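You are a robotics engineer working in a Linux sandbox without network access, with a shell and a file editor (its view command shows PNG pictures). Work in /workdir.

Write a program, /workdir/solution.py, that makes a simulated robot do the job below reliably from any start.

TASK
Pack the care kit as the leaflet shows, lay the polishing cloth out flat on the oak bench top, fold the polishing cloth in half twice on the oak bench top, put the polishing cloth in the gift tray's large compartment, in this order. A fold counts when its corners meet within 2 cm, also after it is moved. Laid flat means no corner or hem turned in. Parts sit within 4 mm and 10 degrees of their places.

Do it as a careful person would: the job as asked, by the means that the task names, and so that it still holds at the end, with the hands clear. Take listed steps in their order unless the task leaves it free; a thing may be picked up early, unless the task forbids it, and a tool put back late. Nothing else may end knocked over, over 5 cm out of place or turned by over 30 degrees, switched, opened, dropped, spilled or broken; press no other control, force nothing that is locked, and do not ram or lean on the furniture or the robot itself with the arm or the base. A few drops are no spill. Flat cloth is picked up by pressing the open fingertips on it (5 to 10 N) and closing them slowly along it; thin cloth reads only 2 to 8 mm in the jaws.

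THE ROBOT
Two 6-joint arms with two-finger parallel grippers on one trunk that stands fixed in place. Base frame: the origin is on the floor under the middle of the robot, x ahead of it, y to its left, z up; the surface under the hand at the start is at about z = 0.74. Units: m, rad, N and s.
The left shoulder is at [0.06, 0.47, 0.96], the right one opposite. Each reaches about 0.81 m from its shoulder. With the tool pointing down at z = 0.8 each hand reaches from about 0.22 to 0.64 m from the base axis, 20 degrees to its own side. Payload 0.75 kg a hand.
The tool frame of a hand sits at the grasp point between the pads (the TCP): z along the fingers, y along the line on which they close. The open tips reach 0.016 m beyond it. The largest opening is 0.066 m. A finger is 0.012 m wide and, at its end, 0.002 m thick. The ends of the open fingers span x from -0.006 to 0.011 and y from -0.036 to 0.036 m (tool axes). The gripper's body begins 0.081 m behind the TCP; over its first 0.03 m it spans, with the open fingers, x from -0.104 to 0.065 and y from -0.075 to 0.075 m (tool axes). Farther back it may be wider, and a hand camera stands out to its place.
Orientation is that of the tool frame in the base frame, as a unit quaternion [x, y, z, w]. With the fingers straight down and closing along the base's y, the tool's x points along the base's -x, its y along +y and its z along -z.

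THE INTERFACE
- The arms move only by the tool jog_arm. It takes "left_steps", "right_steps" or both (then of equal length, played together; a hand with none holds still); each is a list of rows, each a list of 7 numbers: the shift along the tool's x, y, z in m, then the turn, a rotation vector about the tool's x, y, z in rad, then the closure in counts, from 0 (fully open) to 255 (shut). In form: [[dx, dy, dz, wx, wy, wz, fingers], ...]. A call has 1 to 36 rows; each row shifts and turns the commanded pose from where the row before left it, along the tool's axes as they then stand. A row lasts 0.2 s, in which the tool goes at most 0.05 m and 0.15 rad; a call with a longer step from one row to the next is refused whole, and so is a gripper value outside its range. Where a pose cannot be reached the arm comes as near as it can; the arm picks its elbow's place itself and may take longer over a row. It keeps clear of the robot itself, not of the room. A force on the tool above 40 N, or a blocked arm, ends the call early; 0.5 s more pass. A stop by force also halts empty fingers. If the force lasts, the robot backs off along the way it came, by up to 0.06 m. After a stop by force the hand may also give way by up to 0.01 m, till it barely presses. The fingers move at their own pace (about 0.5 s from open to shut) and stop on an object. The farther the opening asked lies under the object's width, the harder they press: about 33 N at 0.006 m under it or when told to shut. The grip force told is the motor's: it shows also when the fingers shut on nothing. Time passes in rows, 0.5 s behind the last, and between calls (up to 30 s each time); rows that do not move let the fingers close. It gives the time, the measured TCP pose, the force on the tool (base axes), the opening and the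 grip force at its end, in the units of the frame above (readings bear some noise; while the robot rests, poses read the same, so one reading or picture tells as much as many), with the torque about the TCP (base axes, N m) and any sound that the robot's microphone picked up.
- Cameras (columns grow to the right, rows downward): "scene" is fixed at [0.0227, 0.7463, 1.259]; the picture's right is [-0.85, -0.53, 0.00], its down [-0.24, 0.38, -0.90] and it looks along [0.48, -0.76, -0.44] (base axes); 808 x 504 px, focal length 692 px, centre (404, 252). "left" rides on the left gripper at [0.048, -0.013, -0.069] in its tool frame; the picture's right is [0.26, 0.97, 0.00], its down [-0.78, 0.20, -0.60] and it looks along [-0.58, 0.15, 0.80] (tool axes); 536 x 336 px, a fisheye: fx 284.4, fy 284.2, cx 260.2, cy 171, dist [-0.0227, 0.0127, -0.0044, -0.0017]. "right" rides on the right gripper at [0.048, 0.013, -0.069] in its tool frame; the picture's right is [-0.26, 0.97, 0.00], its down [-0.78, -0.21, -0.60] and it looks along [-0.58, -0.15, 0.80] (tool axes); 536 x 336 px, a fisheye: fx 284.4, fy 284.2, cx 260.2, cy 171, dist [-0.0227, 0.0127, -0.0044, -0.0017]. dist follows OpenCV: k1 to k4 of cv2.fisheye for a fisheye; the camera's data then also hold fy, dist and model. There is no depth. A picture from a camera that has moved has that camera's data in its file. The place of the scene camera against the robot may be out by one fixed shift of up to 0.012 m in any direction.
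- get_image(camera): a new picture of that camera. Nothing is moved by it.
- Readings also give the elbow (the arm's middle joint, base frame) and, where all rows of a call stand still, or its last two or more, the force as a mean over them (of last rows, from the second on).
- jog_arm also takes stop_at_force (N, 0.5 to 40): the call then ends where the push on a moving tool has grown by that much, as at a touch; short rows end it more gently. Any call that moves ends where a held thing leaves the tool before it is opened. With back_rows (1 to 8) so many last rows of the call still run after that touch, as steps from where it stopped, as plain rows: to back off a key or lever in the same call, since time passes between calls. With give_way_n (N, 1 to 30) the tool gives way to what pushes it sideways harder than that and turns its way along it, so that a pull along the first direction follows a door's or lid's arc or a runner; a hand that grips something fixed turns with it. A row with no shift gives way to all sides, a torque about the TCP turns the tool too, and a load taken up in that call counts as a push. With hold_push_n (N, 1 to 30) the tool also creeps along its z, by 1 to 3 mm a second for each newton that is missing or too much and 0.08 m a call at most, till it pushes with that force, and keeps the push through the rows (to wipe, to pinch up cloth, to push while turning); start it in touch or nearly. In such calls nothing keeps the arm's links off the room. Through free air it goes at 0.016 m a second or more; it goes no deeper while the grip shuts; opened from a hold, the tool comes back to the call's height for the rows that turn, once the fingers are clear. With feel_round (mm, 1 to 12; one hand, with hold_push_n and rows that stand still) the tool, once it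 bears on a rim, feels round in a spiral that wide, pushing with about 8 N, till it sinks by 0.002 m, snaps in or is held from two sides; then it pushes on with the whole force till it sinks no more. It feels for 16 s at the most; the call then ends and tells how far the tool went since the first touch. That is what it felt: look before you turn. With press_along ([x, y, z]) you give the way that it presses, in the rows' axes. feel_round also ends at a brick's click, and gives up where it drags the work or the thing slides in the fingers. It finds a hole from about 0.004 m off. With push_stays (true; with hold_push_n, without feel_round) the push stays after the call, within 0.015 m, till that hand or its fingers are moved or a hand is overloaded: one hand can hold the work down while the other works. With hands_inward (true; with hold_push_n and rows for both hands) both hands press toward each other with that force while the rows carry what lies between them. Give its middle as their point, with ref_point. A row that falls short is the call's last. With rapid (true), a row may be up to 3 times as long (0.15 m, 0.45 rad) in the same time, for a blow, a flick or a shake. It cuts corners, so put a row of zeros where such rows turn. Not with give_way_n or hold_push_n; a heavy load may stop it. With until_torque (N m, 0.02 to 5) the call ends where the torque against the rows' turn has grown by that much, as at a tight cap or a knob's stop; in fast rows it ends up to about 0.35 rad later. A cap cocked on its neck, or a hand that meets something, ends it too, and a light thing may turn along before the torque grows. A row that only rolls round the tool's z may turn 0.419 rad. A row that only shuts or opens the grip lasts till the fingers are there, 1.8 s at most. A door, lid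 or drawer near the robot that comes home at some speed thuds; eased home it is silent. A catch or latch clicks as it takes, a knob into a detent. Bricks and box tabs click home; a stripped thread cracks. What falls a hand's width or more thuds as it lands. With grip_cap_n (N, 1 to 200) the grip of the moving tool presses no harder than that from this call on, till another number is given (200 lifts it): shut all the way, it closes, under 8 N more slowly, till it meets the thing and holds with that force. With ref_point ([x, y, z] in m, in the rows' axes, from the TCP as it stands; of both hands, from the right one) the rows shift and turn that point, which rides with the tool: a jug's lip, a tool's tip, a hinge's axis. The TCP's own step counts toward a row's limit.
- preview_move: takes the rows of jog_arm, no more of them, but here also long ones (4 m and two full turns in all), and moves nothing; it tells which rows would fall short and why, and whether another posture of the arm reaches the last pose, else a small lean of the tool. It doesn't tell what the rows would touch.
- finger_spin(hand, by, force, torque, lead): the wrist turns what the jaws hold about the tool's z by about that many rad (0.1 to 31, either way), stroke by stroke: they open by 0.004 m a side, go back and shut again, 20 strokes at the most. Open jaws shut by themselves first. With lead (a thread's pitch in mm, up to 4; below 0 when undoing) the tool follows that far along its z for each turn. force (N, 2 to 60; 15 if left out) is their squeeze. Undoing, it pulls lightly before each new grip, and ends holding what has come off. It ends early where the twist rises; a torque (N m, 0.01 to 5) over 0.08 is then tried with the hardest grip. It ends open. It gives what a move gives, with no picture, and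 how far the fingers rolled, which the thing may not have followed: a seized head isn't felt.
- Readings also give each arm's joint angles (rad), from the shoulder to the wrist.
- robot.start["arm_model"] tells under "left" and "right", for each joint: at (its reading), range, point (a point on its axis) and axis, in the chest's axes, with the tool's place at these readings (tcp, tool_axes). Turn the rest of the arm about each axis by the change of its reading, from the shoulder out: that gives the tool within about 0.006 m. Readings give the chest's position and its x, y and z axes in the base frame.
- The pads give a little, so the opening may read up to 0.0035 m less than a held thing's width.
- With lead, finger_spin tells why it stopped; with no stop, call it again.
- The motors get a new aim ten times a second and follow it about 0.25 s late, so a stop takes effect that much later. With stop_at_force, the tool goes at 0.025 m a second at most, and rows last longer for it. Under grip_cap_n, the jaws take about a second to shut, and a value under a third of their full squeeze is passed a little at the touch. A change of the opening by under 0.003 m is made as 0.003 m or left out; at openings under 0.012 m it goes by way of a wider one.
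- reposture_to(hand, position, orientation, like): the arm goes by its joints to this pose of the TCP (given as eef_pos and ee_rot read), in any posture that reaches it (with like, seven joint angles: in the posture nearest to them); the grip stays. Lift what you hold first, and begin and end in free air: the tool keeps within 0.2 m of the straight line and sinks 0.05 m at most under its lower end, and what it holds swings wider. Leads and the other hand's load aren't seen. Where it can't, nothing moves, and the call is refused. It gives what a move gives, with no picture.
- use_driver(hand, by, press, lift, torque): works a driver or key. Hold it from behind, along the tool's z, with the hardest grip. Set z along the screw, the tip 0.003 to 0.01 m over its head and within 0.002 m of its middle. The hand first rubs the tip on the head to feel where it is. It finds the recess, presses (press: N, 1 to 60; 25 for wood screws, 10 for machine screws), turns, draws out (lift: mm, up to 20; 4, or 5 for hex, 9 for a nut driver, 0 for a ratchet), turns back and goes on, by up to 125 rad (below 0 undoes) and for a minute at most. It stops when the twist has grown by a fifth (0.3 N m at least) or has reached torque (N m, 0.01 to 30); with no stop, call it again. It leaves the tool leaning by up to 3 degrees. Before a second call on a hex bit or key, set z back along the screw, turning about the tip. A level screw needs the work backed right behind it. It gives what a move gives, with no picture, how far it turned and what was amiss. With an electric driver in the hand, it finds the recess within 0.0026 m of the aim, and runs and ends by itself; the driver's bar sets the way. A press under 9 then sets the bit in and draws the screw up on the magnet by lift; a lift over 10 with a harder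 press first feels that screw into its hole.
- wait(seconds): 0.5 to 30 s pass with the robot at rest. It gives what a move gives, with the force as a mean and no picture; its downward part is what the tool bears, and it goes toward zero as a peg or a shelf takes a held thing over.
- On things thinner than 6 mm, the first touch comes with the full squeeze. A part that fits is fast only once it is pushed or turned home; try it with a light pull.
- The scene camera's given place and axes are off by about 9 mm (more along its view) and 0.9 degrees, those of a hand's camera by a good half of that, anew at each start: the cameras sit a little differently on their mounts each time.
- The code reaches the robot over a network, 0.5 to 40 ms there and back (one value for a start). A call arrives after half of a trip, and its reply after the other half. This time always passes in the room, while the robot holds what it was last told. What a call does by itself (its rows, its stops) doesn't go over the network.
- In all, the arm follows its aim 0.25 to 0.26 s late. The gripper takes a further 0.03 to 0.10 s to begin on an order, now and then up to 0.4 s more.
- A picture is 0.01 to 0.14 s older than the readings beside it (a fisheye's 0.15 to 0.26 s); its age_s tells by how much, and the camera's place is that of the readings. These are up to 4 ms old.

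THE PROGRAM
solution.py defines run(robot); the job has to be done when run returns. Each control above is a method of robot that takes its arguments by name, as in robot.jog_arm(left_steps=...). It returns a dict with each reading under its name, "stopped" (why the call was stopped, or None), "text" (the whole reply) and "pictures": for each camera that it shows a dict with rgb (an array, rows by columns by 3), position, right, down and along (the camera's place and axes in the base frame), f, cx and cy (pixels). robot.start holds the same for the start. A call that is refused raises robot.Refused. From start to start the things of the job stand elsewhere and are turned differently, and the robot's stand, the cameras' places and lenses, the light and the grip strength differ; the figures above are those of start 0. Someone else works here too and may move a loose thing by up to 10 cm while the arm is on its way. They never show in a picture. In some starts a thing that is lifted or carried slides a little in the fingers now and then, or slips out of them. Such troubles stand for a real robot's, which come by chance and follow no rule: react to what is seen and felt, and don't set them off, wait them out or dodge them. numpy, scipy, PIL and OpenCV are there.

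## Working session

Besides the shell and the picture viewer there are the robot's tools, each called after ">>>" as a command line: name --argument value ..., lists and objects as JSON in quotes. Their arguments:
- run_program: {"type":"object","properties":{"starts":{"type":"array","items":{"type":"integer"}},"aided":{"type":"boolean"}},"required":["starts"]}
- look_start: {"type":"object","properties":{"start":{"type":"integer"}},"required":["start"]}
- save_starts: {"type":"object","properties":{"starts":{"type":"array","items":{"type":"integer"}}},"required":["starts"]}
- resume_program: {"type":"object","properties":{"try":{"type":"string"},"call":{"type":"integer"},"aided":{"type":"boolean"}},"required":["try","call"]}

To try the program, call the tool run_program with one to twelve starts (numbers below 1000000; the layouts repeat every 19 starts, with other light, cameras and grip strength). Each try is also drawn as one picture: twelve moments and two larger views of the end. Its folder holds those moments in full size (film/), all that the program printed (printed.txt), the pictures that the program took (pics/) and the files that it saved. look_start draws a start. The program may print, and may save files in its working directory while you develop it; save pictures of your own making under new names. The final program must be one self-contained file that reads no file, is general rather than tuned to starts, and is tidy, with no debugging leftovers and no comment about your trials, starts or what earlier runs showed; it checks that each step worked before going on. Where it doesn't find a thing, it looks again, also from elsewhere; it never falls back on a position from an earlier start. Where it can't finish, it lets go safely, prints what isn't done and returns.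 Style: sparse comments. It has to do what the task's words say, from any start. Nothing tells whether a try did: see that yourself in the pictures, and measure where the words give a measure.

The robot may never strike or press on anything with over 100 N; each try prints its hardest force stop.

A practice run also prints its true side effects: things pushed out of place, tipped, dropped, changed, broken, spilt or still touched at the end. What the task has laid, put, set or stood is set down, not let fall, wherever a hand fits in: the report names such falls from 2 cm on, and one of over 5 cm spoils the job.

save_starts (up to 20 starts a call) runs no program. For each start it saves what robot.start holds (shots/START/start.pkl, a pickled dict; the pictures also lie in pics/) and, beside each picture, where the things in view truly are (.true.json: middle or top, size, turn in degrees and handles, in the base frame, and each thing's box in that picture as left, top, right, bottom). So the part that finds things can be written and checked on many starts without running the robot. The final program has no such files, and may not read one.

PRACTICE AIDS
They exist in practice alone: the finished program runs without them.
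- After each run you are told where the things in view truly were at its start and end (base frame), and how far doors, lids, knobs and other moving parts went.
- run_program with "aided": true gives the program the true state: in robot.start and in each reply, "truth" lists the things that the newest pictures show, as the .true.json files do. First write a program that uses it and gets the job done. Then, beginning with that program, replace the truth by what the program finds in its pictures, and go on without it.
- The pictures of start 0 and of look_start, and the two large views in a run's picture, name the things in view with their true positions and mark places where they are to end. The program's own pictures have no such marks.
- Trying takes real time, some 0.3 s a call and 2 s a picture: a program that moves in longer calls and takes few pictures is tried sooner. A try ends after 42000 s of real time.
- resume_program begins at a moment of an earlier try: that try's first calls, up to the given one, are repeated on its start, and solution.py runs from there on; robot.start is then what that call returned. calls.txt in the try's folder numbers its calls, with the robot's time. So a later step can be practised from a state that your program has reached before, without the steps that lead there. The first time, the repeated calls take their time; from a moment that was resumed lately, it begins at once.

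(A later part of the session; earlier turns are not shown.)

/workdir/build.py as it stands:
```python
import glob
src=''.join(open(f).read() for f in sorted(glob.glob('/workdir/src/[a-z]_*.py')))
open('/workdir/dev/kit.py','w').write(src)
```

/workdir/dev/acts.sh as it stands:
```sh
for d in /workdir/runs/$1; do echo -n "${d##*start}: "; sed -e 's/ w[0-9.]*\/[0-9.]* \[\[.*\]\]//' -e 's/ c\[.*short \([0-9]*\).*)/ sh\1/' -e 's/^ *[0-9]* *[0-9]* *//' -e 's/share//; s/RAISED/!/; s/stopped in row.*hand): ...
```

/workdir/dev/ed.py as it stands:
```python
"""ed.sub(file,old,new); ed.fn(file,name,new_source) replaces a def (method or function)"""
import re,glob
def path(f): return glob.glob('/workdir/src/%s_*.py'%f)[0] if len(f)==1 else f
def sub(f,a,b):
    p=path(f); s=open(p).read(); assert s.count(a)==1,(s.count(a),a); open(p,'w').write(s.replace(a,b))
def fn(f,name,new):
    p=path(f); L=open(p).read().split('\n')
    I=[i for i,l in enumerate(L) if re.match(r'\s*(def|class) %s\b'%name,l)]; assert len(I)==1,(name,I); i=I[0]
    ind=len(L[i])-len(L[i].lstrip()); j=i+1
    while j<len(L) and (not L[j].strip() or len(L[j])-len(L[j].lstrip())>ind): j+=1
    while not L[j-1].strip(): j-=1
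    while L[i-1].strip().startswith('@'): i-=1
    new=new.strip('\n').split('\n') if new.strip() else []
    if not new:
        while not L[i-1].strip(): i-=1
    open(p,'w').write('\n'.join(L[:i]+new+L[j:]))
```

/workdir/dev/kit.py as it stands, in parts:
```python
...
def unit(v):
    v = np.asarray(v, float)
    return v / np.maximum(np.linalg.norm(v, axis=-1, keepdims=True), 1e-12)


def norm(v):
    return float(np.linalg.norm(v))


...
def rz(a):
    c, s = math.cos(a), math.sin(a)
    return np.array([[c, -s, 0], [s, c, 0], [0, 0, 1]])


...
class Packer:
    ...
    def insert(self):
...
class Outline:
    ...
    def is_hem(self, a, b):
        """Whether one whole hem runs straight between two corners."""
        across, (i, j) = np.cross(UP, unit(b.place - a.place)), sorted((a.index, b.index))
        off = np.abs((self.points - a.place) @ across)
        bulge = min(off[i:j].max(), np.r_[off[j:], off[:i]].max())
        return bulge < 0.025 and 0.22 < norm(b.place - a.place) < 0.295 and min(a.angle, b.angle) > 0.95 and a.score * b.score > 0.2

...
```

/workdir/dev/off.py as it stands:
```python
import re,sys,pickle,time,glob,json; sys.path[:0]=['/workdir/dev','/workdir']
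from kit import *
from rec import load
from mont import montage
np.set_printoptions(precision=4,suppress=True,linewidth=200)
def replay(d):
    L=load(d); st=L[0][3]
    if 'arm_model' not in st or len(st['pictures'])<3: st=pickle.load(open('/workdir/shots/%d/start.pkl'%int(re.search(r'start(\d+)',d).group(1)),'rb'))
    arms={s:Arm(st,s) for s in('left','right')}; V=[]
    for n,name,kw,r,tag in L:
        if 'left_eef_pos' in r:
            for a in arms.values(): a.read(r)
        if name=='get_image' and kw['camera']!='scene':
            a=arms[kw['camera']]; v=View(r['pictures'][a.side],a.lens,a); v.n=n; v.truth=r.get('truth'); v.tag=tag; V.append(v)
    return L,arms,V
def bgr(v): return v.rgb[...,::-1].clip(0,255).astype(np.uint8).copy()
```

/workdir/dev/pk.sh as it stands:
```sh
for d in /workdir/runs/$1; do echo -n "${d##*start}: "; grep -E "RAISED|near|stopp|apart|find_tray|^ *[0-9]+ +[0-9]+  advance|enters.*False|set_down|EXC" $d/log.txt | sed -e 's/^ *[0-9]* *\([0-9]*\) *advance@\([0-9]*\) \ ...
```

```bash
cd /workdir
cat src/k_outline.py src/l_folder.py | head -c 29000
```

```text
class Corner:
    """A point of the cloth's outline that may be one of its own corners."""

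    def __init__(self, outline, index):
        def along(a, b):
            return outline.points[(index + np.arange(a, b, np.sign(b))) % len(outline.points)]
        self.index, self.place = index, outline.points[index]
        legs = [unit(along(12 * s, 22 * s).mean(0) - along(2 * s, 9 * s).mean(0)) for s in (1, -1)]
        self.inward, self.angle = unit(along(8, 18).mean(0) + along(-8, -18).mean(0) - 2 * self.place), angle(*legs)
        self.blur = max(sample(outline.blur, outline.PLAN.cells(along(3 * s, 25 * s))).mean() for s in (1, -1))
        self.score = math.exp(-(max(0.0, abs(self.angle - 1.2) - 0.45) / 0.3) ** 2 - (max(0.0, self.blur - 0.004) / 0.008) ** 2)


class Outline:
    """The cloth as seen from above. Where the views disagree on its edge (`blur`), it is off the bench."""
    SIDE = 0.28
    PLAN = Plan((0.1, -0.8), (1.0, 0.8), 0.002)

    def __init__(self, views, z=BENCH_Z + 0.002):
        self.z = z
        cloth, ground, seen = np.any([self.classify(view) for view in views], 0)
        self.blur = cv2.distanceTransform(morph(cloth, cv2.MORPH_CLOSE, 2).astype(np.uint8), cv2.DIST_L2, 3) * self.PLAN.cell
        self.trace(cloth & ~ground)
        self.hidden = self.PLAN.xy[morph(self.mask, cv2.MORPH_DILATE, 2) & ~seen]

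    def classify(self, view):
        colours, seen = self.PLAN.lay(view, self.z)
        seen &= np.linalg.norm(self.PLAN.xy - view.c[:2], axis=-1) < 1.6 * (view.c[2] - self.z)
        return seen & is_cloth(colours), seen & (is_wood(colours) | is_tray(colours)), seen

    def trace(self, mask):
        mask = largest(morph(morph(mask, cv2.MORPH_CLOSE, 2), cv2.MORPH_OPEN, 1))
        self.mask = ndimage.binary_fill_holes(mask)
        self.share, self.corners = self.mask.sum() * (self.PLAN.cell / self.SIDE) ** 2, []
        if self.share < 0.04:
            return
        self.centre = at(self.PLAN.xy[self.mask].mean(0), 0)
        ring = cv2.findContours(self.mask.astype(np.uint8), cv2.RETR_EXTERNAL, cv2.CHAIN_APPROX_NONE)[0][0][:, 0]
        ring = ndimage.gaussian_filter1d(self.PLAN.places(ring), 0.8, axis=0, mode="wrap")
        run = np.r_[0, np.cumsum(np.linalg.norm(np.diff(ring, axis=0), axis=1))]
        marks = np.arange(0, run[-1], self.PLAN.cell)
        self.points = np.column_stack([np.interp(marks, run, ring[:, 0]), np.interp(marks, run, ring[:, 1]), 0 * marks])
        before, after = unit(self.points - np.roll(self.points, 12, 0)), unit(np.roll(self.points, -12, 0) - self.points)
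        bend = np.arctan2(np.cross(before, after)[:, 2], (before * after).sum(1))
        bend *= np.sign(bend.sum())
        peaks = (bend > 0.65) & (bend == ndimage.maximum_filter1d(bend, 25, mode="wrap"))
        self.corners = [Corner(self, i) for i in np.flatnonzero(peaks)]

    def refresh(self, view):
        """Takes a close picture's word for what it shows; tells whether the cloth is still where it was."""
        cloth, ground, _ = self.classify(view)
        changed = (cloth & ~self.mask) | (ground & self.mask)
        self.trace(cloth | (self.mask & ~ground))
        return self.share >= 0.04 and not morph(changed, cv2.MORPH_OPEN, 9).any()

    def corner_near(self, place, within=0.03):
        return min((c for c in self.corners if norm(c.place - at(place, 0)) < within),
                   key=lambda c: norm(c.place - at(place, 0)), default=None)

    def extreme(self, direction):
        return self.points[np.argmax(self.points @ direction)]

    def covers(self, place):
        return sample(self.mask.astype(np.float32), self.PLAN.cells(place)) > 0.5

    def hem(self, place, outward):
        """Where the cloth ends on the line through a place."""
        line = at(place, 0) + np.arange(-0.08, 0.08, 0.001)[:, None] * outward
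        inside = self.covers(line)
        if not inside.any():
            raise Trouble("the cloth's hem is not where it was")
        return line[inside][-1]

    def is_hem(self, a, b):
        """Whether one whole hem runs straight between two corners."""
        across, (i, j) = np.cross(UP, unit(b.place - a.place)), sorted((a.index, b.index))
        off = np.abs((self.points - a.place) @ across)
        bulge = min(off[i:j].max(), np.r_[off[j:], off[:i]].max())
        return bulge < 0.025 and 0.22 < norm(b.place - a.place) < 0.295 and min(a.angle, b.angle) > 0.95 and a.score * b.score > 0.2

    def straight_edge(self, corners):
        """A place well along the longest straight edge that leaves one of the corners, and the way inward there."""
        def run(index, sense):
            line = self.points[(index + sense * np.arange(3, 76)) % len(self.points)]
            count = max(n for n in range(1, len(line)) if np.abs(np.cross(line[:n] - line[0], unit(line[n] - line[0]))).max() < 0.004)
            return line[:count + 1]
        line = max((run(k, sense) for k in [c.index for c in corners] or [0] for sense in (1, -1)), key=len)
        inward = np.cross(UP, unit(line[-1] - line[0]))
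        return line[-len(line) // 8], inward * np.sign(inward @ (self.centre - line[-1]))

    def yaw(self):
        return wrap(4 * math.radians(cv2.minAreaRect((self.points[:, :2] * 1000).astype(np.float32))[2])) / 4

    def shortfall(self):
        """How far the cloth falls short of a full square at worst, and toward which side."""
        middle, _, degrees = cv2.minAreaRect((self.points[:, :2] * 1000).astype(np.float32))
        corners = rectangle(np.array(middle) / 1000, math.radians(degrees), self.SIDE / 2)
        rim = np.linspace(corners, np.roll(corners, 1, 0), 12, endpoint=False).reshape(-1, 2)
        outside = cv2.distanceTransform((~self.mask).astype(np.uint8), cv2.DIST_L2, 5) * self.PLAN.cell
        misses = sample(outside, self.PLAN.cells(rim))
        return misses.max(), unit(at(rim[np.argmax(misses)], 0) - self.centre)

    def flat(self):
        square = sum(c.angle < 1.95 for c in self.corners) == len(self.corners) == 4
        return square and self.share > 0.915 and self.shortfall()[0] < 0.02

    def slide(self, views, outward, depth, farthest):
        """Finds how the cloth's end toward `outward` has slid inward; gives the map from old places to new."""
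        end = self.points @ outward > self.extreme(outward) @ outward - depth
        normal = np.cross(UP, unit(np.roll(self.points, -3, 0) - np.roll(self.points, 3, 0)))[end][::2]
        points = self.points[end][::2]
        normal *= np.sign(((points - self.centre) * normal).sum())
        cloth, ground, _ = np.any([self.classify(view) for view in views], 0)
        field = cv2.GaussianBlur(np.where(ground, -1, cloth).astype(np.float32), (0, 0), 2)
        middle, across = points.mean(0), np.cross(UP, outward)
        shifts = np.array([b * across - a * outward for a in np.arange(-0.01, farthest, 0.002)
                           for b in np.arange(-0.024, 0.025, 0.002)])
        best = (-np.inf,)
        for turn in np.arange(-0.16, 0.161, 0.01):
            inner, outer = (sample(field, self.PLAN.cells((points + s * normal - middle) @ rz(turn).T + middle + shifts[:, None]))
                            for s in (-0.003, 0.005))
            score = (np.minimum(inner, -outer).clip(0) + inner.clip(None, 0)).sum(1)
            best = max(best, (score.max(), turn, np.argmax(score)))
        if best[0] < 6:
            raise Trouble("the cloth's far hem is out of sight")
        return lambda p: rz(best[1]) @ (p - middle) + middle + shifts[best[2]]


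class Hands:
    """The ways in which the hands take hold of cloth."""

    def __init__(self, rig):
        self.rig = rig

    def stances(self, arm, places, yaws, opening, give=0.0, floor=0.0):
        """Orientations, the best first, with which both fingertips can stand on the bench at the places."""
        options = [(0.5 * k + 1.5 * abs(turn) + abs(lean), yaw + turn, lean) for k, yaw in enumerate(yaws)
                   for turn in np.arange(-give, give + 0.01, 0.2) for lean in np.arange(-0.6, 0.71, 0.1)]
        for _, yaw, lean in sorted(options):
            R = downward(yaw, lean)
            poses = [tip_pose(place, floor + height, R) for place in places for height in (0.0, 0.03, 0.065)]
            joints = [arm.solve(*pose, 0.008) for pose in poses]
            if all(q is not None and q[4] > 0.12 for q in joints) and all(
                    self.rig.hand_gap(pose, opening, touch=("bench",)) > 0.007 for pose in poses):
                yield yaw, R

    def stance(self, *args, **options):
        for found in self.stances(*args, **options):
            return found
        raise Trouble("the hand has no room at the cloth")

    def hover(self, arm, place, R, opening=OPEN, floor=0.0, alone=True):
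        self.rig.go(arm, arm.solve(*tip_pose(place, floor + 0.065, R)), opening, alone=alone, still=1)

    def touch(self, arm, place, R, opening, floor=0.0):
        self.rig.move({arm: [tip_pose(place, floor + h, R) for h in (0.05, 0.016)]}, 0.08, opening=opening, trust=1)
        self.rig.move({arm: [tip_pose(place, floor + 0.003, R)]}, 0.04, trust=0)

    def press(self, arm, steps, force):
        """Runs steps of pose and opening while the fingertips bear on the bench."""
        rows = [arm.row(q, opening) for pose, opening in steps for q in [arm.solve(*pose)] if q is not None]
        self.rig.push(arm, rows, force)

    def pinch(self, arm):
        widths = [arm.opening] * 2 + list(np.linspace(arm.opening, 0, 8)) + [0, 0]
        self.press(arm, [(arm.aim(), width) for width in widths], 5)
        return self.holds(arm)

    @staticmethod
    def holds(arm):
        return 0.0009 < arm.width < 0.025

    def let_go(self, *arms, opening=0.04, rise=0.07):
        self.rig.grip(arms, opening, 3)
        self.lift(*arms, rise=rise)

    def lift(self, *arms, rise=0.07):
        poses = {arm: (arm.aim()[0] + rise * UP, arm.aim()[1]) for arm in arms}
        self.rig.move({arm: [(p, arm.leaning(p, R, 0.004))] for arm, (p, R) in poses.items()}, 0.12)

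    @staticmethod
    def over(arm, place, height, R):
        return tip_pose(place, height, arm.leaning(at(place, BENCH_Z + TIP + height), R))

    def drag(self, arm, start, end):
        """Slides the cloth with the fingertips pressed on it."""
        yaw = bearing(start - arm.chain.shoulder)
        _, R = self.stance(arm, [start, end], [yaw, yaw + math.pi / 2, yaw - math.pi / 2], 0.012, 0.4)
        self.hover(arm, start, R, 0.012)
        self.touch(arm, start, R, 0.012)
        places = [start] + list(np.linspace(start, end, int(norm(end - start) / 0.012) + 3)) + [end]
        self.press(arm, [(tip_pose(place, 0.003, R), 0.012) for place in places], 2)
        self.lift(arm)


class Folder(Hands):
    """Spreads and folds the cloth between the tray and the basket, and lays it in the tray."""
    AHEAD = heading(0)

    def __init__(self, rig, tray, bench, basket, side):
        super().__init__(rig)
        self.tray, self.basket, self.side, self.out = tray, basket, side, heading(side * math.pi / 2)
        self.main = rig.left if side > 0 else rig.right
        self.helper, self.wall = rig.other(self.main), side * bench.sides[side]
        self.origin = (bench.front + 0.008) * self.AHEAD + (tray.footprint() @ self.out[:2]).max() * self.out
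        self.home = self.last_seen = self.spot(0.165, 0.19)
        self.hung_from = None

    def spot(self, ahead, aside):
        """A place, measured from where the tray's side meets the bench's front edge."""
        return self.origin + ahead * self.AHEAD + aside * self.out

    def views(self, place, distance=0.4, ways=((0.0, 0.1),)):
        """Pictures of a place, slanted in those of the given ways that the arm can manage."""
        arm, ray, views = self.main, unit([-0.42, 0.05 * self.side, 0.9]), []
        for toward, slant in ways:
            with contextlib.suppress(Trouble):
                q = viewpoint(self.rig, arm, at(place, BENCH_Z), distance, toward, slant, 0.4 * (toward - self.side), ray)
                self.rig.go(arm, q, OPEN, still=1)
                views.append(self.rig.look(arm))
        return views or sweep(self.rig, 0.32)

    def see(self, distance=0.4, z=BENCH_Z + 0.002):
        self.rig.park(self.helper)
        ways = (1.3, 0.45), (0, -0.1), (-1.3, 0.45)
        views = self.views(self.last_seen, distance, ways)
        outline = Outline(views, z)
        if outline.share < 0.04:
            outline = Outline(sweep(self.rig, 0.32), z)
            if outline.share < 0.04:
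                raise Trouble("the cloth is nowhere to be seen")
            views = self.views(outline.centre, distance, ways)
            outline = Outline(views, z)
        for _ in range(3):
            if len(outline.hidden) > 10:
                views += self.views(outline.hidden[len(outline.hidden) // 2], distance)
                outline = Outline(views, z)
        self.last_seen = outline.centre
        return outline

    def see_basket(self):
        near, facing = self.basket.place, self.basket.yaw
        views = self.views(near, 0.4, ((1.0, 0.45), (-0.5, 0.2)))
        basket = Basket.find(views, near, facing) or Basket.find(sweep(self.rig, 0.38), near, facing)
        if basket is None:
            raise Trouble("the basket is nowhere to be seen")
        self.basket, self.rig.room["basket"] = basket, basket.solids()
        return basket

    def move_basket(self, goal):
        """Slides the basket by its near wall; turns it where there is room."""
        def hold(place, yaw):
            return self.over(arm, place - Basket.RIM.mean() * heading(yaw), 0.035, downward(yaw - self.side * math.pi / 2))
        arm = self.main
        for _ in range(5):
            basket = self.see_basket()
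            if norm(basket.place - goal.place) < 0.015 and abs(basket.yaw - goal.yaw) < 0.12:
                return
            p, R = hold(basket.place, basket.yaw)
            self.rig.go(arm, arm.solve(p - 0.06 * R[:, 2], R), 0.03)
            self.rig.move({arm: [(p, R)]}, 0.08)
            self.rig.grip([arm], 0.0, 4)
            if self.holds(arm):
                path = []
                for t in np.linspace(0, 1, 7)[1:]:
                    step = Basket(basket.place + t * (goal.place - basket.place), basket.yaw + t * (goal.yaw - basket.yaw))
                    excess = (step.footprint() @ self.out[:2]).max() + 0.012 - self.wall
                    path.append(hold(step.place - (t < 1) * max(0.0, excess) * self.out, step.yaw))
                with contextlib.suppress(Stopped):
                    self.rig.move({arm: path}, 0.08)
                yaw = bearing(-arm.pose()[1][:, 0]) + self.side * math.pi / 2
                self.basket = Basket(at(arm.tips(), 0) + Basket.RIM.mean() * heading(yaw), yaw)
                self.rig.room["basket"] = self.basket.solids()
            self.rig.grip([arm], 0.024, 3)
            self.lift(arm, rise=0.06)
        raise Trouble("the basket cannot be moved")

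    def draw_out(self):
        """Pinches the cloth at the basket's wall and draws it over that wall, so that two corners trail behind."""
        arm, leave = self.main, -self.out
        self.move_basket(Basket(self.spot(0.19, 0.49), 0.0))
        middle, R = self.basket.place, downward(bearing(leave), 0.4)
        for depth in (0.06, 0.05, 0.04):
            self.hover(arm, middle + depth * leave, R, 0.04, 0.03)
            self.touch(arm, middle + depth * leave, R, 0.04, 0.007)
            if self.pinch(arm):
                self.last_seen, self.hung_from = middle + 0.3 * leave, middle + 0.395 * leave
                self.rig.move({arm: [self.over(arm, middle + far * leave, height, R) for far, height in (
                    (depth, 0.08), (0.135, 0.08), (0.215, 0.03), (0.395, 0.02), (0.395, 0.012))]}, 0.1)
                return self.let_go(arm)
            self.let_go(arm, rise=0.09)
        raise Trouble("the cloth cannot be pinched in the basket")

    def turn(self, outline, to, by):
        """Slides and turns the cloth under the open fingertips."""
        arm, yaw = self.main, bearing(outline.centre - self.main.chain.shoulder) - by / 2
        self.hover(arm, outline.centre, downward(yaw))
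        self.touch(arm, outline.centre, downward(yaw), OPEN)
        count = int(max(abs(by) / 0.09, norm(to - outline.centre) / 0.012)) + 3
        self.press(arm, [(tip_pose(outline.centre + t * (to - outline.centre), 0.003, downward(yaw + t * by)), OPEN)
                         for t in np.r_[0, np.linspace(0, 1, count), 1]], 3)
        self.lift(arm)
        self.last_seen = to
        if self.hung_from is not None:
            self.hung_from = to + rz(by) @ (self.hung_from - outline.centre)

    def take_middle(self, place, floor):
        """Pinches the cloth with both fingers on it, at a place or as near to it as there is room."""
        arm, yaw = self.main, -self.side * math.pi / 2
        for step, way in itertools.product((0.0, 0.015, 0.03), np.arange(4) * math.pi / 2):
            for _, R in self.stances(arm, [place + step * heading(way)], [yaw, 0.0], 0.04, 0.8, floor):
                self.hover(arm, place + step * heading(way), R, 0.04, 0.03)
                self.touch(arm, place + step * heading(way), R, 0.04, floor + 0.002)
                if self.pinch(arm):
                    return
                raise Trouble("the cloth cannot be pinched")
        raise Trouble("the hand has no room at the cloth")

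    def make_way(self, poses):
        """Moves the helping hand, with its hold on the cloth, as little as leaves the other one room for some poses."""
        arm, rig, joints = self.helper, self.rig, [self.main.solve(*pose) for pose in poses]
        if min(rig.apart(arm, arm.goal, q) for q in joints) > 0.02:
            return
        options = itertools.product(np.arange(0, 0.15, 0.02), (0.03, 0.05, 0.07, 0.1), (0.4, 0.7, 1.0))
        for aside, height, lean in sorted(options, key=lambda o: math.hypot(o[0], o[1]) + 0.02 * o[2]):
            R = rot(np.cross(self.out, UP) * lean) @ arm.upright()
            poses = [(arm.aim()[0] + 0.025 * UP, arm.aim()[1]), self.over(arm, arm.tips() - aside * self.out, height, R)]
            track = arm.track([(p, arm.leaning(p, R, 0.004)) for p, R in poses], pieces=6)
            if track and min(rig.apart(arm, track[-1], q) for q in joints) > 0.02 and all(
                    q[4] > 0.1 and rig.arm_gap(arm, q) > 0.008 for q in track[5:]):
                return rig.follow({arm: track}, 0.1)
        raise Trouble("the hands have no room side by side")

    def approach(self, arm, place, R, opening, alone):
        if not alone:
            self.make_way([tip_pose(place, height, R) for height in (0.0, 0.03, 0.065)])
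        self.hover(arm, place, R, opening, alone=alone)

    def take_corner(self, arm, outline, corner, alone=True):
        """Pinches a corner from its two sides."""
        for depth in (0.023, 0.028, 0.034):
            yaws = sorted([bearing(corner.inward), bearing(-corner.inward)], key=abs)
            _, R = self.stance(arm, [corner.place + depth * corner.inward], yaws, 0.056, 0.8)
            self.approach(arm, corner.place + depth * corner.inward, R, 0.056, alone)
            if not outline.refresh(self.rig.look(arm)) and alone:
                raise Trouble("the cloth has moved")
            corner = outline.corner_near(corner.place, 0.04) or corner
            self.touch(arm, corner.place + depth * corner.inward, R, 0.056)
            if self.pinch(arm):
                return
            self.let_go(arm, opening=0.02)
        raise Trouble("the cloth's corner cannot be pinched")

    def trail(self):
        """Lets the cloth hang from one hand and draws it out along the bench, away from the robot."""
        arm, start, end = self.main, self.spot(0.04, 0.12), self.spot(0.34, 0.22)
        here, R = arm.tips(), downward(bearing(end - start) - self.side * math.pi / 2)
        self.rig.move({arm: [self.over(arm, here, 0.2, arm.aim()[1]), self.over(arm, here, 0.42, arm.upright())]}, 0.18)
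        self.rig.follow({arm: [arm.solve(*self.over(arm, start, 0.4, R))]}, 0.15, still=3)
        self.rig.move({arm: [self.over(arm, start + (end - start) * share, height, R)
                             for share, height in ((0, 0.28), (0.75, 0.06), (1, 0.035), (1, 0.012))]}, 0.15)
        self.let_go(arm)
        self.last_seen, self.hung_from = end + 0.14 * unit(start - end), end

    def lay(self, width):
        """Lets the cloth hang between both hands and draws it onto the bench toward the robot."""
        a, b = (at(arm.tips(), 0) for arm in (self.helper, self.main))
        reach = max(x for x in np.arange(0, 0.33, 0.005) if norm(self.spot(x, 0.07) - at(self.helper.chain.shoulder, 0)) < 0.745)
        far, near = self.spot(reach, 0.07 + width / 2), self.spot(max(0.0, reach - 0.3), 0.1 + width / 2)
        turn, up, down = wrap(bearing(self.out) - bearing(b - a)), {}, {}
        for arm, sign in ((self.helper, -1), (self.main, 1)):
            def pose(place, height, share=1.0, lean=0.0):
                spin = np.clip(turn, arm.goal[5] - 2.4, arm.goal[5] + 2.4)
                R = rot(np.cross(UP, sign * unit(b - a)) * 0.2) @ arm.upright()
                return self.over(arm, place, height, ry(lean) @ rz(share * spin) @ blend(arm.aim()[1], R, min(1.0, 2 * share)))
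            up[arm] = []
            for t in np.linspace(0, 1, 6):
                half = sign * (t * width + (1 - t) * max(norm(b - a), 0.16)) / 2 * heading(bearing(b - a) + t * turn)
                middle = a + unit(b - a) * max(norm(b - a), 0.16) / 2
                up[arm].append(pose((1 - t) * middle + t * (far - 0.1 * self.AHEAD) + half, min(0.32, 0.1 + 0.7 * t), t))
            up[arm].append(pose(far + half, 0.3))
            down[arm] = [pose(far + (near - far) * share + half, height, 1, 0.2 * lean) for share, height, lean in
                         ((0, 0.255, 0), (0.36, 0.15, 0), (0.72, 0.05, 0.7), (1, 0.03, 1), (1, 0.01, 1))]
        self.rig.move(up, 0.15, still=3)
        self.rig.move(down, 0.15)
        self.let_go(*down)
        self.last_seen, self.hung_from = near + 0.12 * self.AHEAD, None

    def shift(self, outline, by):
        """Slides the whole cloth, pulling on the line through its middle."""
        lead = max(0.0, (outline.hem(outline.centre + 0.07 * unit(by), unit(by)) - outline.centre) @ unit(by) - 0.04)
        self.drag(self.main, outline.centre + lead * unit(by), outline.centre + lead * unit(by) + by)
        self.last_seen = outline.centre + by
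        if self.hung_from is not None:
            self.hung_from = self.hung_from + by

    def unroll(self, outline):
        """Draws the cloth along the bench and back, which rolls out what is tucked under it."""
        if outline.shortfall()[1] @ self.AHEAD > 0.8:
            self.shift(outline, (self.spot(0.36, 0) - outline.extreme(self.AHEAD)) @ self.AHEAD * self.AHEAD + 0.01 * self.out)
        else:
            self.shift(outline, self.spot(0.18, 0.42) - outline.centre)
        outline = self.see()
        self.shift(outline, self.home - outline.centre)

    def grips(self, outline):
        """The two corners, the helping hand's first, that most likely end one hem; None if there are no such."""
        def whole(pair):
            near = unit(pair[0].place + pair[1].place - 2 * outline.centre) @ -self.AHEAD
            return 0.02 * near - abs(norm(pair[0].place - pair[1].place) - 0.275) - 0.03 * sum(abs(c.angle - 1.5) for c in pair)
        if self.hung_from is None:
            pair = max((p for p in itertools.combinations(outline.corners, 2) if outline.is_hem(*p)), key=whole, default=[])
        else:
            pair = sorted((c for c in outline.corners if c.score > 0.3 and norm(c.place - self.hung_from) > 0.17),
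                          key=lambda c: -norm(c.place - self.hung_from) - 0.05 * c.score)[:2]
        if len(pair) < 2 or norm(pair[0].place - pair[1].place) > 0.295:
            return None
        body = outline.centre if self.hung_from is None else self.hung_from
        return pair[::-1] if np.cross(pair[1].place - pair[0].place, body - pair[0].place)[2] * self.side > 0 else pair

    def open_out(self, outline):
        """Hangs the cloth from the best hold that its outline offers, and lays it down again."""
        for _ in range(4):
            pair = self.grips(outline)
            if pair is None:
                break
            first, second = pair
            ahead, aside = (first.place - self.origin) @ np.column_stack([self.AHEAD, self.out])
            by = wrap(bearing(self.out + 0.25 * self.AHEAD) - bearing(second.place - first.place))
            if 0.015 < ahead < 0.11 and 0.02 < aside < 0.08 and abs(by) < 0.45:
                return self.lay(self.take_pair(outline, first, second))
            by *= abs(by) > 0.35
            to = self.spot(0.055, 0.05) + rz(by) @ (outline.centre - first.place)
            reach = (to + (outline.points - outline.centre) @ rz(by).T - self.origin) @ self.AHEAD
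            self.turn(outline, to + max(0.0, -reach.min()) * self.AHEAD, 1.1 * by)
            outline = self.see()
        place, inward = outline.straight_edge([c for c in outline.corners if c.score > 0.3] or outline.corners)
        self.take_hem(self.main, outline, place, inward, wrap(2 * bearing(inward) + math.pi) / 2)
        return self.trail()

    def take_pair(self, outline, first, second):
        """Takes two corners, by the hem between them if that lies free; gives how far apart the hands may go."""
        along, length = unit(second.place - first.place), norm(second.place - first.place)
        inward = np.cross(along, UP) * self.side
        places = first.place + 0.035 * along, second.place - 0.035 * along
        if length < 0.17 or not all(outline.covers(place + depth * inward) for place in places for depth in (0.02, 0.05)):
            self.take_corner(self.helper, outline, first)
            self.take_corner(self.main, outline, second, alone=False)
            return 0.2
        self.take_hem(self.helper, outline, places[0], inward, bearing(along))
        self.take_hem(self.main, outline, places[1], inward, bearing(along), alone=False)
        return min(0.205, max(0.175, length - 0.04))

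    def spread(self):
        """Works the cloth until it lies flat, squarely in front of both hands."""
        parked, unrolled, failures = Basket(self.spot(0.47, 0.45), 0.0), 0.0, 0
        for _ in range(40):
            outline = self.see()
            try:
                if outline.covers(self.basket.place) or outline.mask[outline.PLAN.fill(self.basket.footprint())].mean() > 0.5:
                    self.draw_out()
                elif failures % 3 == 2 or outline.mask[outline.PLAN.fill(self.basket.footprint())].mean() > 0.02:
                    self.take_middle((outline.extreme(heading(failures)) + outline.centre) / 2, 0.0)
                    self.trail()
                elif norm(self.basket.place - parked.place) > 0.05:
                    self.move_basket(parked)
                elif (outline.extreme(-self.AHEAD) - self.origin) @ self.AHEAD < -0.004:
                    self.shift(outline, self.home + 0.015 * self.AHEAD - outline.centre)
                elif outline.flat():
                    if norm(self.home - outline.centre) < 0.015 and abs(outline.yaw()) < 0.1:
                        return outline
                    self.turn(outline, self.home, -outline.yaw())
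                elif outline.share > max(0.65, unrolled + 0.03):
                    unrolled = outline.share
                    self.unroll(outline)
                else:
                    unrolled = 0.0
                    self.open_out(outline)
                failures = 0
            except Trouble:
                failures += 1
                self.recover()
        raise Trouble("the cloth does not lie flat")

    def recover(self):
        """Sets down whatever of the cloth the hands hold and raises them."""
        for arm in (self.helper, self.main):
            with contextlib.suppress(Trouble):
                holders = [a for a in self.rig.arms if a.opening == 0 and self.holds(a)]
                if holders == [arm] and arm.tips()[2] > BENCH_Z + 0.025:
                    self.rig.park(self.rig.other(arm))
                    self.trail() if arm is self.main else self.rig.move(
                        {arm: [self.over(arm, self.spot(0.13, 0.09), height, arm.upright())
                               for height in (max(0.06, arm.tips()[2] - BENCH_Z - 0.05), 0.012)]}, 0.12)
            with contextlib.suppress(Trouble):
                if arm.opening == 0 or arm.tips()[2] < BENCH_Z + 0.05:
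                    self.let_go(arm, opening=0.03)

    def corners(self, outline):
        """The outline's corners: near and far ones, each on the tray's side first."""
        return [outline.extreme(a * self.AHEAD + b * self.out) for a in (-1, 1) for b in (-1, 1)]

    def take_hem(self, arm, outline, place, inward, yaw, al
```

```bash
cd /workdir && cat src/k_outline.py src/l_folder.py | tail -c +29001; cat dev/x_cloth.py dev/sees.py
```

```text
one=True):
        """Pinches a hem with one finger on the cloth and one beside it."""
        for bite in (0.032, 0.037, 0.042):
            opening = bite + 0.012
            _, R = self.stance(arm, [outline.hem(place, -inward) + (bite - opening / 2) * inward], [yaw], opening, 0.2)
            self.approach(arm, outline.hem(place, -inward) + (bite - opening / 2) * inward, R, 0.055, alone)
            if not outline.refresh(self.rig.look(arm)):
                raise Trouble("the cloth has moved")
            self.touch(arm, outline.hem(place, -inward) + (bite - opening / 2) * inward, R, opening)
            if self.pinch(arm):
                return
            self.let_go(arm, opening=0.02)
        raise Trouble("the cloth's hem cannot be pinched")

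    def first_fold(self, outline):
        """Carries the near corners to the far ones, a hand each."""
        before, (n0, n1, f0, f1) = copy.copy(outline), self.corners(outline)
        ahead = unit(f0 + f1 - n0 - n1)
        aside = np.cross(UP, ahead) * self.side
        sides = {self.helper: (n0, f0, aside), self.main: (n1, f1, -aside)}
        for arm, (near, _, inward) in sides.items():
            edge = outline.hem(near + 0.02 * ahead, -inward)
            self.take_hem(arm, outline, edge + 0.026 * inward, ahead, bearing(inward), alone=arm is self.helper)
        level = {arm: downward(bearing(inward)) for arm, (_, _, inward) in sides.items()}
        self.rig.move({arm: [self.over(arm, arm.tips() + 0.005 * ahead, 0.15, downward(bearing(inward), -0.25))]
                       for arm, (_, _, inward) in sides.items()}, 0.12, still=2)
        moved = before.slide([self.rig.look(arm) for arm in sides], ahead, 0.07, 0.13)
        paths = {}
        for arm, (_, far, inward) in sides.items():
            tips, far = arm.tips(), moved(far)
            held = np.clip(0.338 - (tips[2] - BENCH_Z) - (far - tips) @ ahead, 0.012, 0.04)
            start, end = at(tips, 0), far - held * ahead + 0.026 * inward
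            paths[arm] = [self.over(arm, start + (end - start) * share, height, level[arm])
                          for share, height in ((0.4, 0.11), (0.75, 0.06), (1, 0.018))]
        self.rig.move(paths, 0.1, trust=1)
        self.let_go(*sides)
        self.last_seen = moved((f0 + f1) / 2) - 0.07 * ahead

    def second_fold(self, outline):
        """Carries the strip's end at the tray over to its other end."""
        arm, before, (n0, n1, f0, f1) = self.main, copy.copy(outline), self.corners(outline)
        along = unit(n1 + f1 - n0 - f0)
        ahead = np.cross(along, UP) * self.side
        self.take_hem(arm, outline, f0 - 0.06 * ahead, along, bearing(ahead))
        start, end = at(arm.tips(), 0), before.hem(f1 - 0.06 * ahead, along)

        def path(target, marks):
            return {arm: [self.over(arm, start + (target - start) * share, height,
                                    downward(bearing(ahead), 0.5 * share, bearing(-along))) for share, height in marks]}
        self.rig.move(path(end - 0.04 * along, ((0.08, 0.04), (0.3, 0.095))), 0.1, still=2)
        moved = before.slide([self.rig.look(arm)], along, 0.07, 0.06)
        self.rig.move(path(moved(end) - 0.03 * along, ((0.5, 0.105), (0.7, 0.09), (0.9, 0.05), (1, 0.022))), 0.1, trust=1)
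        self.let_go(arm)
        self.last_seen = moved(end) - 0.07 * along

    def take_spine(self, outline):
        """Slips one finger under the packet's folded side; gives where the packet's middle lies from the hand."""
        arm, (n0, n1, f0, f1) = self.main, self.corners(outline)
        along = unit(n1 + f1 - n0 - f0 + self.side * np.cross(UP, f0 + f1 - n0 - n1))
        ahead = np.cross(along, UP) * self.side
        R = downward(bearing(ahead), 0.6, bearing(along))
        for bite in (0.008, 0.013, 0.018):
            self.hover(arm, outline.hem((n0 + f0) / 2, -along), R, 0.04)
            if not outline.refresh(self.rig.look(arm)):
                raise Trouble("the cloth has moved")
            spine = outline.hem((n0 + f0) / 2, -along)

            def pose(depth, opening, height=0.001):
                return tip_pose(spine + depth * along, height, R)[0] + R[:, 1] * self.side * opening / 2, R
            self.rig.move({arm: [pose(-0.014, 0.04, h) for h in (0.04, 0.014)]}, 0.08, trust=1)
            self.rig.move({arm: [pose(-0.014, 0.04)]}, 0.04, trust=0)
            steps = [(-0.014, 0.04), *np.linspace((-0.014, 0.04), (bite, 0.04), 5),
                     *np.linspace((bite, 0.04), (bite + 0.004, 0), 8)] + [(bite + 0.004, 0)] * 2
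            self.press(arm, [(pose(*step), step[1]) for step in steps], 3)
            if self.holds(arm):
                return ahead
            self.let_go(arm, opening=0.02)
        raise Trouble("the folded cloth cannot be taken")

    def stow(self, outline):
        """Draws the packet over the tray's wall into the large compartment."""
        arm, ahead = self.main, self.take_spine(outline)
        middle = at(self.tray.world([-0.034, 0, 0]), 0)
        inward = max((heading(self.tray.yaw + k * math.pi / 2) for k in range(4)), key=lambda d: -d @ self.out)
        start, first, last = at(arm.tips(), 0), arm.aim()[1], downward(bearing(np.cross(UP, inward) * self.side))
        middle = middle + ((start - outline.centre) @ ahead) * np.cross(UP, inward) * self.side
        marks = ((start + 0.02 * inward, 0.04, 0.2), (middle - 0.14 * inward, 0.065, 0.6), (middle - 0.06 * inward, 0.065, 1),
                 (middle + 0.02 * inward, 0.05, 1), (middle + 0.05 * inward, 0.016, 1))
        self.rig.move({arm: [self.over(arm, place, height, blend(first, last, t)) for place, height, t in marks]}, 0.1, trust=1)
        self.let_go(arm, opening=0.03, rise=0.09)
        self.last_seen = middle
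import sys; sys.path[:0]=['/workdir/dev']
from tracer import *
trace(Folder,'see move_basket draw_out take_middle trail lay turn shift take_corner open_out spread recover take_hem first_fold second_fold take_spine stow',saving=('see',))
@guarded
def run(robot):
    rig=Rig(begin(robot)); tray,bench,basket=cached(rig)
    rig.room['parts']=[Solid(tray.pocket(n)+UP*h/2,np.eye(3),(0,0,h/2),rad) for n,rad,h in zip(Tray.POCKETS,(.01,.022,.015,.025,.01),(.064,.048,.076,.046,.064))]
    f=Folder(rig,tray,bench,basket,-1); G.ctx=dict(f=f,home=basket,quiet=('basket',))
    f.last_seen=basket.place
    f.first_fold(f.spread())
    f.second_fold(f.see(.3))
    f.stow(f.see(.25))
    f.see(.25)
    f.move_basket(basket)
"""sees.py cols run:first:count ... : plan views of the cloth at each see"""
from off import *
import re,tracer
ims=[];lab=[]; cols=int(sys.argv[1]); W=1500
for spec in sys.argv[2:]:
  pat,a,n=spec.split(':'); a=list(map(int,a.split(','))); n=int(n)
  for d in sorted(glob.glob('/workdir/runs/'+pat.replace('_','_start'))):
    L,arms,V=replay(d)
    ctx=tracer.U(open(sorted(glob.glob(d+'/state*.pkl'),key=len)[-1],'rb')).load(); off=ctx[1]; f=ctx[0]['f']
    for x in f.rig.arms: arms[x.side].errors=x.errors
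    plan=Plan(f.spot(-.04,.42)[:2],f.spot(.4,-.02)[:2],.44*cols/W)
    M=[m for m in (re.match(r'\s*(\d+)\s+\d+\s+see@(\d+)',l) for l in open(d+'/log.txt')) if m]
    for m in [m for x in a for m in [m for m in M if int(m.group(2))>=x][:n]]:
            vs=[v for v in V if int(m.group(2))<v.n<=int(m.group(1))]; im=np.zeros(plan.shape+(3,))
            if not vs: continue
            for v in vs+[vs[min(1,len(vs)-1)]]:
                v.update(); c,s=plan.lay(v,.742); im[s]=c[s]
            im=(255*(im.clip(0,230)/230)**.8)[...,::-1].astype(np.uint8).copy()
            for t in v.truth or []:
                if t['name']=='polishing cloth':
                    for i,p in enumerate(t['own_corners']): cv2.circle(im,tuple(plan.cells(v.on_plane(v.pixels(p+off),.742)).astype(int).tolist()),3,[(0,0,255),(0,255,0),(255,255,0),(0,255,255)][i],1)
            for x,y,s in re.findall(r'\((\d+),(-?\d+) a\S+ s(\S+)\)',m.string):
                if float(s)>.3: cv2.drawMarker(im,tuple(plan.cells(np.array([int(x),int(y)])/1000).astype(int).tolist()),(0,0,0),cv2.MARKER_CROSS,5)
            ims.append(np.ascontiguousarray(im.transpose(1,0,2)[::-1,::-1])); lab.append(d.split('start')[1]+':'+m.group(2))
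montage(ims,'/workdir/tmp/m.png',cols,1,lab)
```

```bash
cd /workdir && ls -d runs/045_*; python3 dev/sees.py 8 '045_*:40:8'; sh dev/acts.sh '045_start[0]'
```

```text
runs/045_start0
runs/045_start11
runs/045_start12
runs/045_start6
0: see@0 0.45 sh74 0.40;move_basket@7 0.41;draw_out@7 0.42;see@26 0.39 sh123 0.42;move_basket@32 0.42;see@44 0.39 sh125 0.42;turn@50 0.44;see@55 0.41 sh123 0.44;take_hem@61 left 0.42;take_hem@67 right 0.41;lay@72 0.87;see@76 0.82 sh33 0.87;shift@85 0.92;see@90 0.87 sh22 0.92;shift@96 0.97;see@101 0.92 sh13 0.97;shift@109 0.99;see@114 0.92 sh12 0.99;spread@0 0.92 sh12 0.99;take_hem@120 left 0.96;take_hem@126 right 0.92;first_fold@120 ! Trouble('a pose is out of reach');EXC Trouble('a pose is out of reach') [('run', 10), ('first_fold', 150;
```

View /workdir/tmp/m.png

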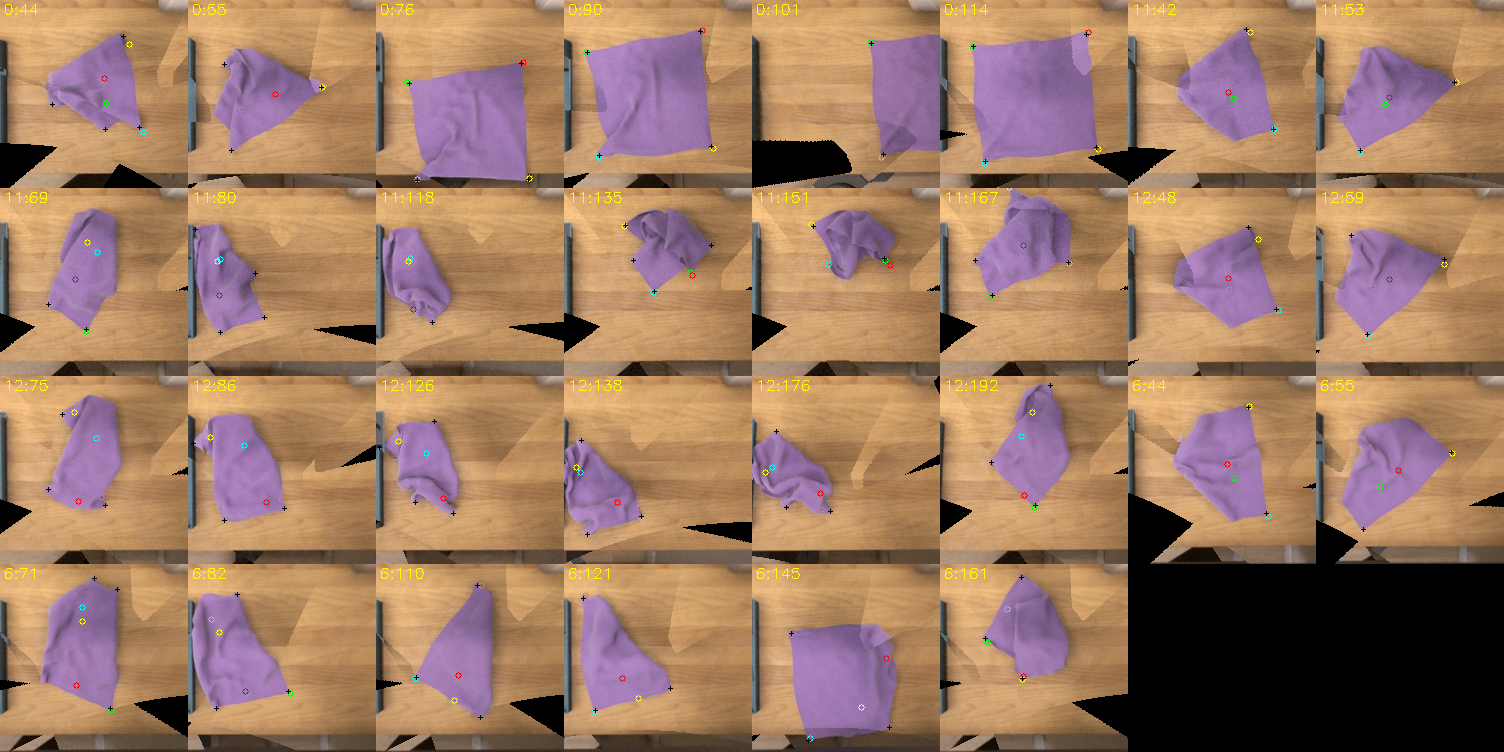

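```bash
cd /workdir/dev && cat stub.py | head -30; cat > /tmp/e.py <<'E'
import sys; sys.path.insert(0,'/workdir/dev')
from ed import *
sub('l','        self.hung_from = None\n','        self.tail = -self.AHEAD\n')
sub('l','self.last_seen, self.hung_from = middle + 0.3 * leave, middle + 0.395 * leave','self.last_seen, self.tail = middle + 0.3 * leave, -leave')
sub('l','''        self.last_seen = to
        if self.hung_from is not None:
            self.hung_from = to + rz(by) @ (self.hung_from - outline.centre)
''','''        self.last_seen, self.tail = to, rz(0.8 * by) @ self.tail
''')
sub('l','self.last_seen, self.hung_from = end + 0.14 * unit(start - end), end','self.last_seen, self.tail = end + 0.14 * unit(start - end), unit(start - end)')
sub('l','self.last_seen, self.hung_from = near + 0.12 * self.AHEAD, None','self.last_seen, self.tail = near + 0.12 * self.AHEAD, self.AHEAD')
sub('l','''        if self.hung_from is not None:
            self.hung_from = self.hung_from + by
''','')
fn('l','grips','''
    def grips(self, outline):
        """The two corners, the helping hand's first, that most likely end one hem; None if there are no such."""
        def whole(pair):
            trailing = unit(pair[0].place + pair[1].place - 2 * outline.centre) @ self.tail
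            return 0.05 * trailing - abs(norm(pair[0].place - pair[1].place) - 0.275) - 0.03 * sum(abs(c.angle - 1.5) for c in pair)
        pair = max((p for p in itertools.combinations(outline.corners, 2) if outline.is_hem(*p)), key=whole, default=None)
        if pair and np.cross(pair[1].place - pair[0].place, outline.centre - pair[0].place)[2] * self.side > 0:
            return pair[::-1]
        return pair
''')
E
python3 /tmp/e.py; python3 ../build.py; grep -h "see@\(4[248]\|5[359]\) " ../runs/045_*/log.txt | cut -c1-250;  grep -A8 "spread@" ../runs/045_start12/log.txt | cut -c1-230
```

```text
"""kinematic stand-in: make(k) -> rig,tray,bench,basket ; moves are perfect, problems are printed"""
from off import *
def mm(v): return np.round(np.asarray(v)*1000).astype(int).tolist()
def play(s,rows,trust=0,**o):
    for a in rows: a.q=a.goal.copy(); a.width=a.opening or .003
    s.rows=getattr(s,'rows',0)+len(next(iter(rows.values())))
Rig.play=play
_f=Rig.follow
def follow(s,tracks,*a,**k):
    n=len(next(iter(tracks.values())))
    T={x:np.array([x.goal]+list(tracks.get(x,[x.goal]*n))) for x in s.arms}
    if n==1: T={x:np.linspace(t[0],t[1],10) for x,t in T.items()}
    g=min(s.apart(s.left,p,q) for p,q in list(zip(T[s.left],T[s.right]))[::2]); s.worst['apart']=min(s.worst.get('apart',1),g)
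    for arm in tracks:
        pts=np.vstack([p+np.vstack([finger_points(round(arm.width,3)),HAND_BODY])@R.T for p,R in map(arm.pose,T[arm][::2])])
        for nm,so in s.room.items():
            if nm!='bench' and so: s.worst[nm]=min(s.worst.get(nm,1),min(x.gaps(pts).min() for x in so))
        s.worst['pitch']=min(s.worst.get('pitch',9),np.abs(T[arm][:,4]).min()/10)
    return _f(s,tracks,*a,**k)
Rig.follow=follow
_t=Arm.track
def track(s,poses,q=None,pieces=12):
    r=_t(s,poses,q,pieces)
    if r is None:
        i=next(i for i in range(len(poses)) if _t(s,poses[:i+1],q,pieces) is None); pre=_t(s,poses[:i],q,pieces)
        Arm.why=(s.side,i,mm(poses[i][0]),'from',(pre[-1] if pre else s.goal).round(2),'to',s.solve(*poses[i]))
    return r
Arm.track=track
def report(rig,lim=.006):
    w={k:round(v*1000) for k,v in rig.worst.items() if v<lim}; rig.worst={}; return w
  50  104   see@44  share 0.39 c[461, -236] short 125 (361,-330 a0.9 s0.7) (358,-251 a1.9 s0.5) (415,-126 a1.5 s1.0) (460,-115 a2.6 s0.0) (489,-127 a2.4 s0.0) (575,-293 a1.2 s1.0) w66.0/66.0 [[477,-248,1],[418,-253,1],[352,-337,10],[558,-306,1]] 0.42
  61  127    see@55  share 0.41 c[437, -172] short 123 (456,-315 a1.1 s0.9) (307,-104 a0.9 s1.0) (400,-70 a2.1 s0.1) (509,-89 a1.7 s0.8) (544,-119 a2.3 s0.0) w66.0/66.0 [[439,-208,1],[405,-129,1],[302,-102,10],[455,-318,5]] 0.44
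  48   98   see@42  share 0.46 c[442, -242] short 114 (350,-345 a1.6 s1.0) (322,-253 a2.0 s0.2) (423,-125 a2.1 s0.1) (463,-123 a2.3 s0.0) (583,-282 a0.9 s1.0) w66.1/65.5 [[436,-239,1],[422,-252,1],[349,-349,1],[578,-292,1]] 0.49
  59  121    see@53  share 0.48 c[428, -175] short 137 (301,-108 a1.6 s1.0) (382,-59 a2.2 s0.1) (538,-119 a1.7 s0.1) (459,-328 a1.4 s1.0) w66.1/65.5 [[424,-177,1],[409,-167,1],[297,-107,1],[460,-333,1]] 0.51
  54  116   see@48  share 0.44 c[447, -236] short 118 (376,-351 a1.5 s1.0) (334,-244 a2.1 s0.1) (429,-114 a1.9 s0.3) (486,-121 a2.4 s0.0) (568,-285 a1.5 s1.0) w66.0/66.0 [[449,-238,1],[422,-241,1],[372,-355,1],[540,-307,4]] 0.48
  65  141    see@59  share 0.47 c[452, -159] short 107 (317,-124 a1.5 s1.0) (405,-50 a2.1 s0.1) (550,-85 a1.6 s1.0) (493,-304 a1.1 s1.0) w66.0/66.0 [[445,-174,2],[428,-137,1],[311,-125,1],[482,-304,1]] 0.49
  50  103   see@44  share 0.48 c[392, -235] short 126 (274,-329 a1.5 s1.0) (257,-252 a2.1 s0.1) (376,-126 a2.3 s0.0) (410,-116 a2.4 s0.0) (445,-129 a2.7 s0.0) (503,-177 a2.1 s0.1) (523,-287 a1.5 s1.0) w65.9/65.9 [[388,-237,1],[355,-255,1],[267,-334,1
  61  127    see@55  share 0.49 c[380, -182] short 117 (238,-116 a1.5 s1.0) (304,-70 a2.3 s0.0) (448,-102 a2.0 s0.0) (417,-322 a1.5 s1.0) w65.9/65.9 [[376,-198,1],[338,-157,2],[232,-116,1],[415,-325,1]] 0.53
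 309  637  spread@0  share 0.92 c[432, -223] short 15 (309,-364 a1.5 s1.0) (289,-102 a1.3 s1.0) (561,-74 a1.2 s1.0) (574,-340 a1.3 s1.0) w39.7/66.0 [[563,-72,1],[576,-343,1],[304,-367,1],[287,-104,13]] 0.96
 315  652   take_hem@309 left  w2.6/66.0 [[530,-55,1],[571,-324,1],[296,-366,1],[292,-116,4]] 0.92
 320  663   take_hem@315 right  w2.6/2.2 [[528,-67,1],[552,-338,1],[299,-363,3],[291,-116,4]] 0.89
 326  672  first_fold@309   w40.2/40.2 [[490,-84,1],[463,-357,1],[430,-351,8],[427,-100,18]] 0.46
 333  684  see@326  share 0.43 c[411, -219] short 85 (343,-358 a1.4 s1.0) (366,-77 a1.6 s1.0) (487,-85 a1.3 s1.0) (462,-355 a1.5 s1.0) w40.2/66.0 [[490,-84,1],[463,-357,1],[430,-351,8],[427,-100,18]] 0.46
 338  698   take_hem@333 right  w40.2/6.7 [[486,-70,1],[465,-338,1],[430,-331,6],[427,-94,20]] 0.44
 343  707  second_fold@333   w40.2/40.6 [[461,-327,42],[465,-339,1],[440,-335,5],[405,-331,8]] 0.23
 349  715  see@343  share 0.22 c[408, -269] short 110 (343,-333 a1.6 s0.9) (353,-201 a1.5 s1.0) (475,-205 a1.6 s1.0) (466,-337 a1.5 s0.2) w40.2/65.6 [[461,-327,42],[465,-339,1],[440,-335,5],[405,-331,8]] 0.23
 354  724   take_spine@349  [999, -46, 0] w40.2/6.5 [[466,-304,44],[469,-333,1],[445,-327,6],[411,-321,8]] 0.22
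```

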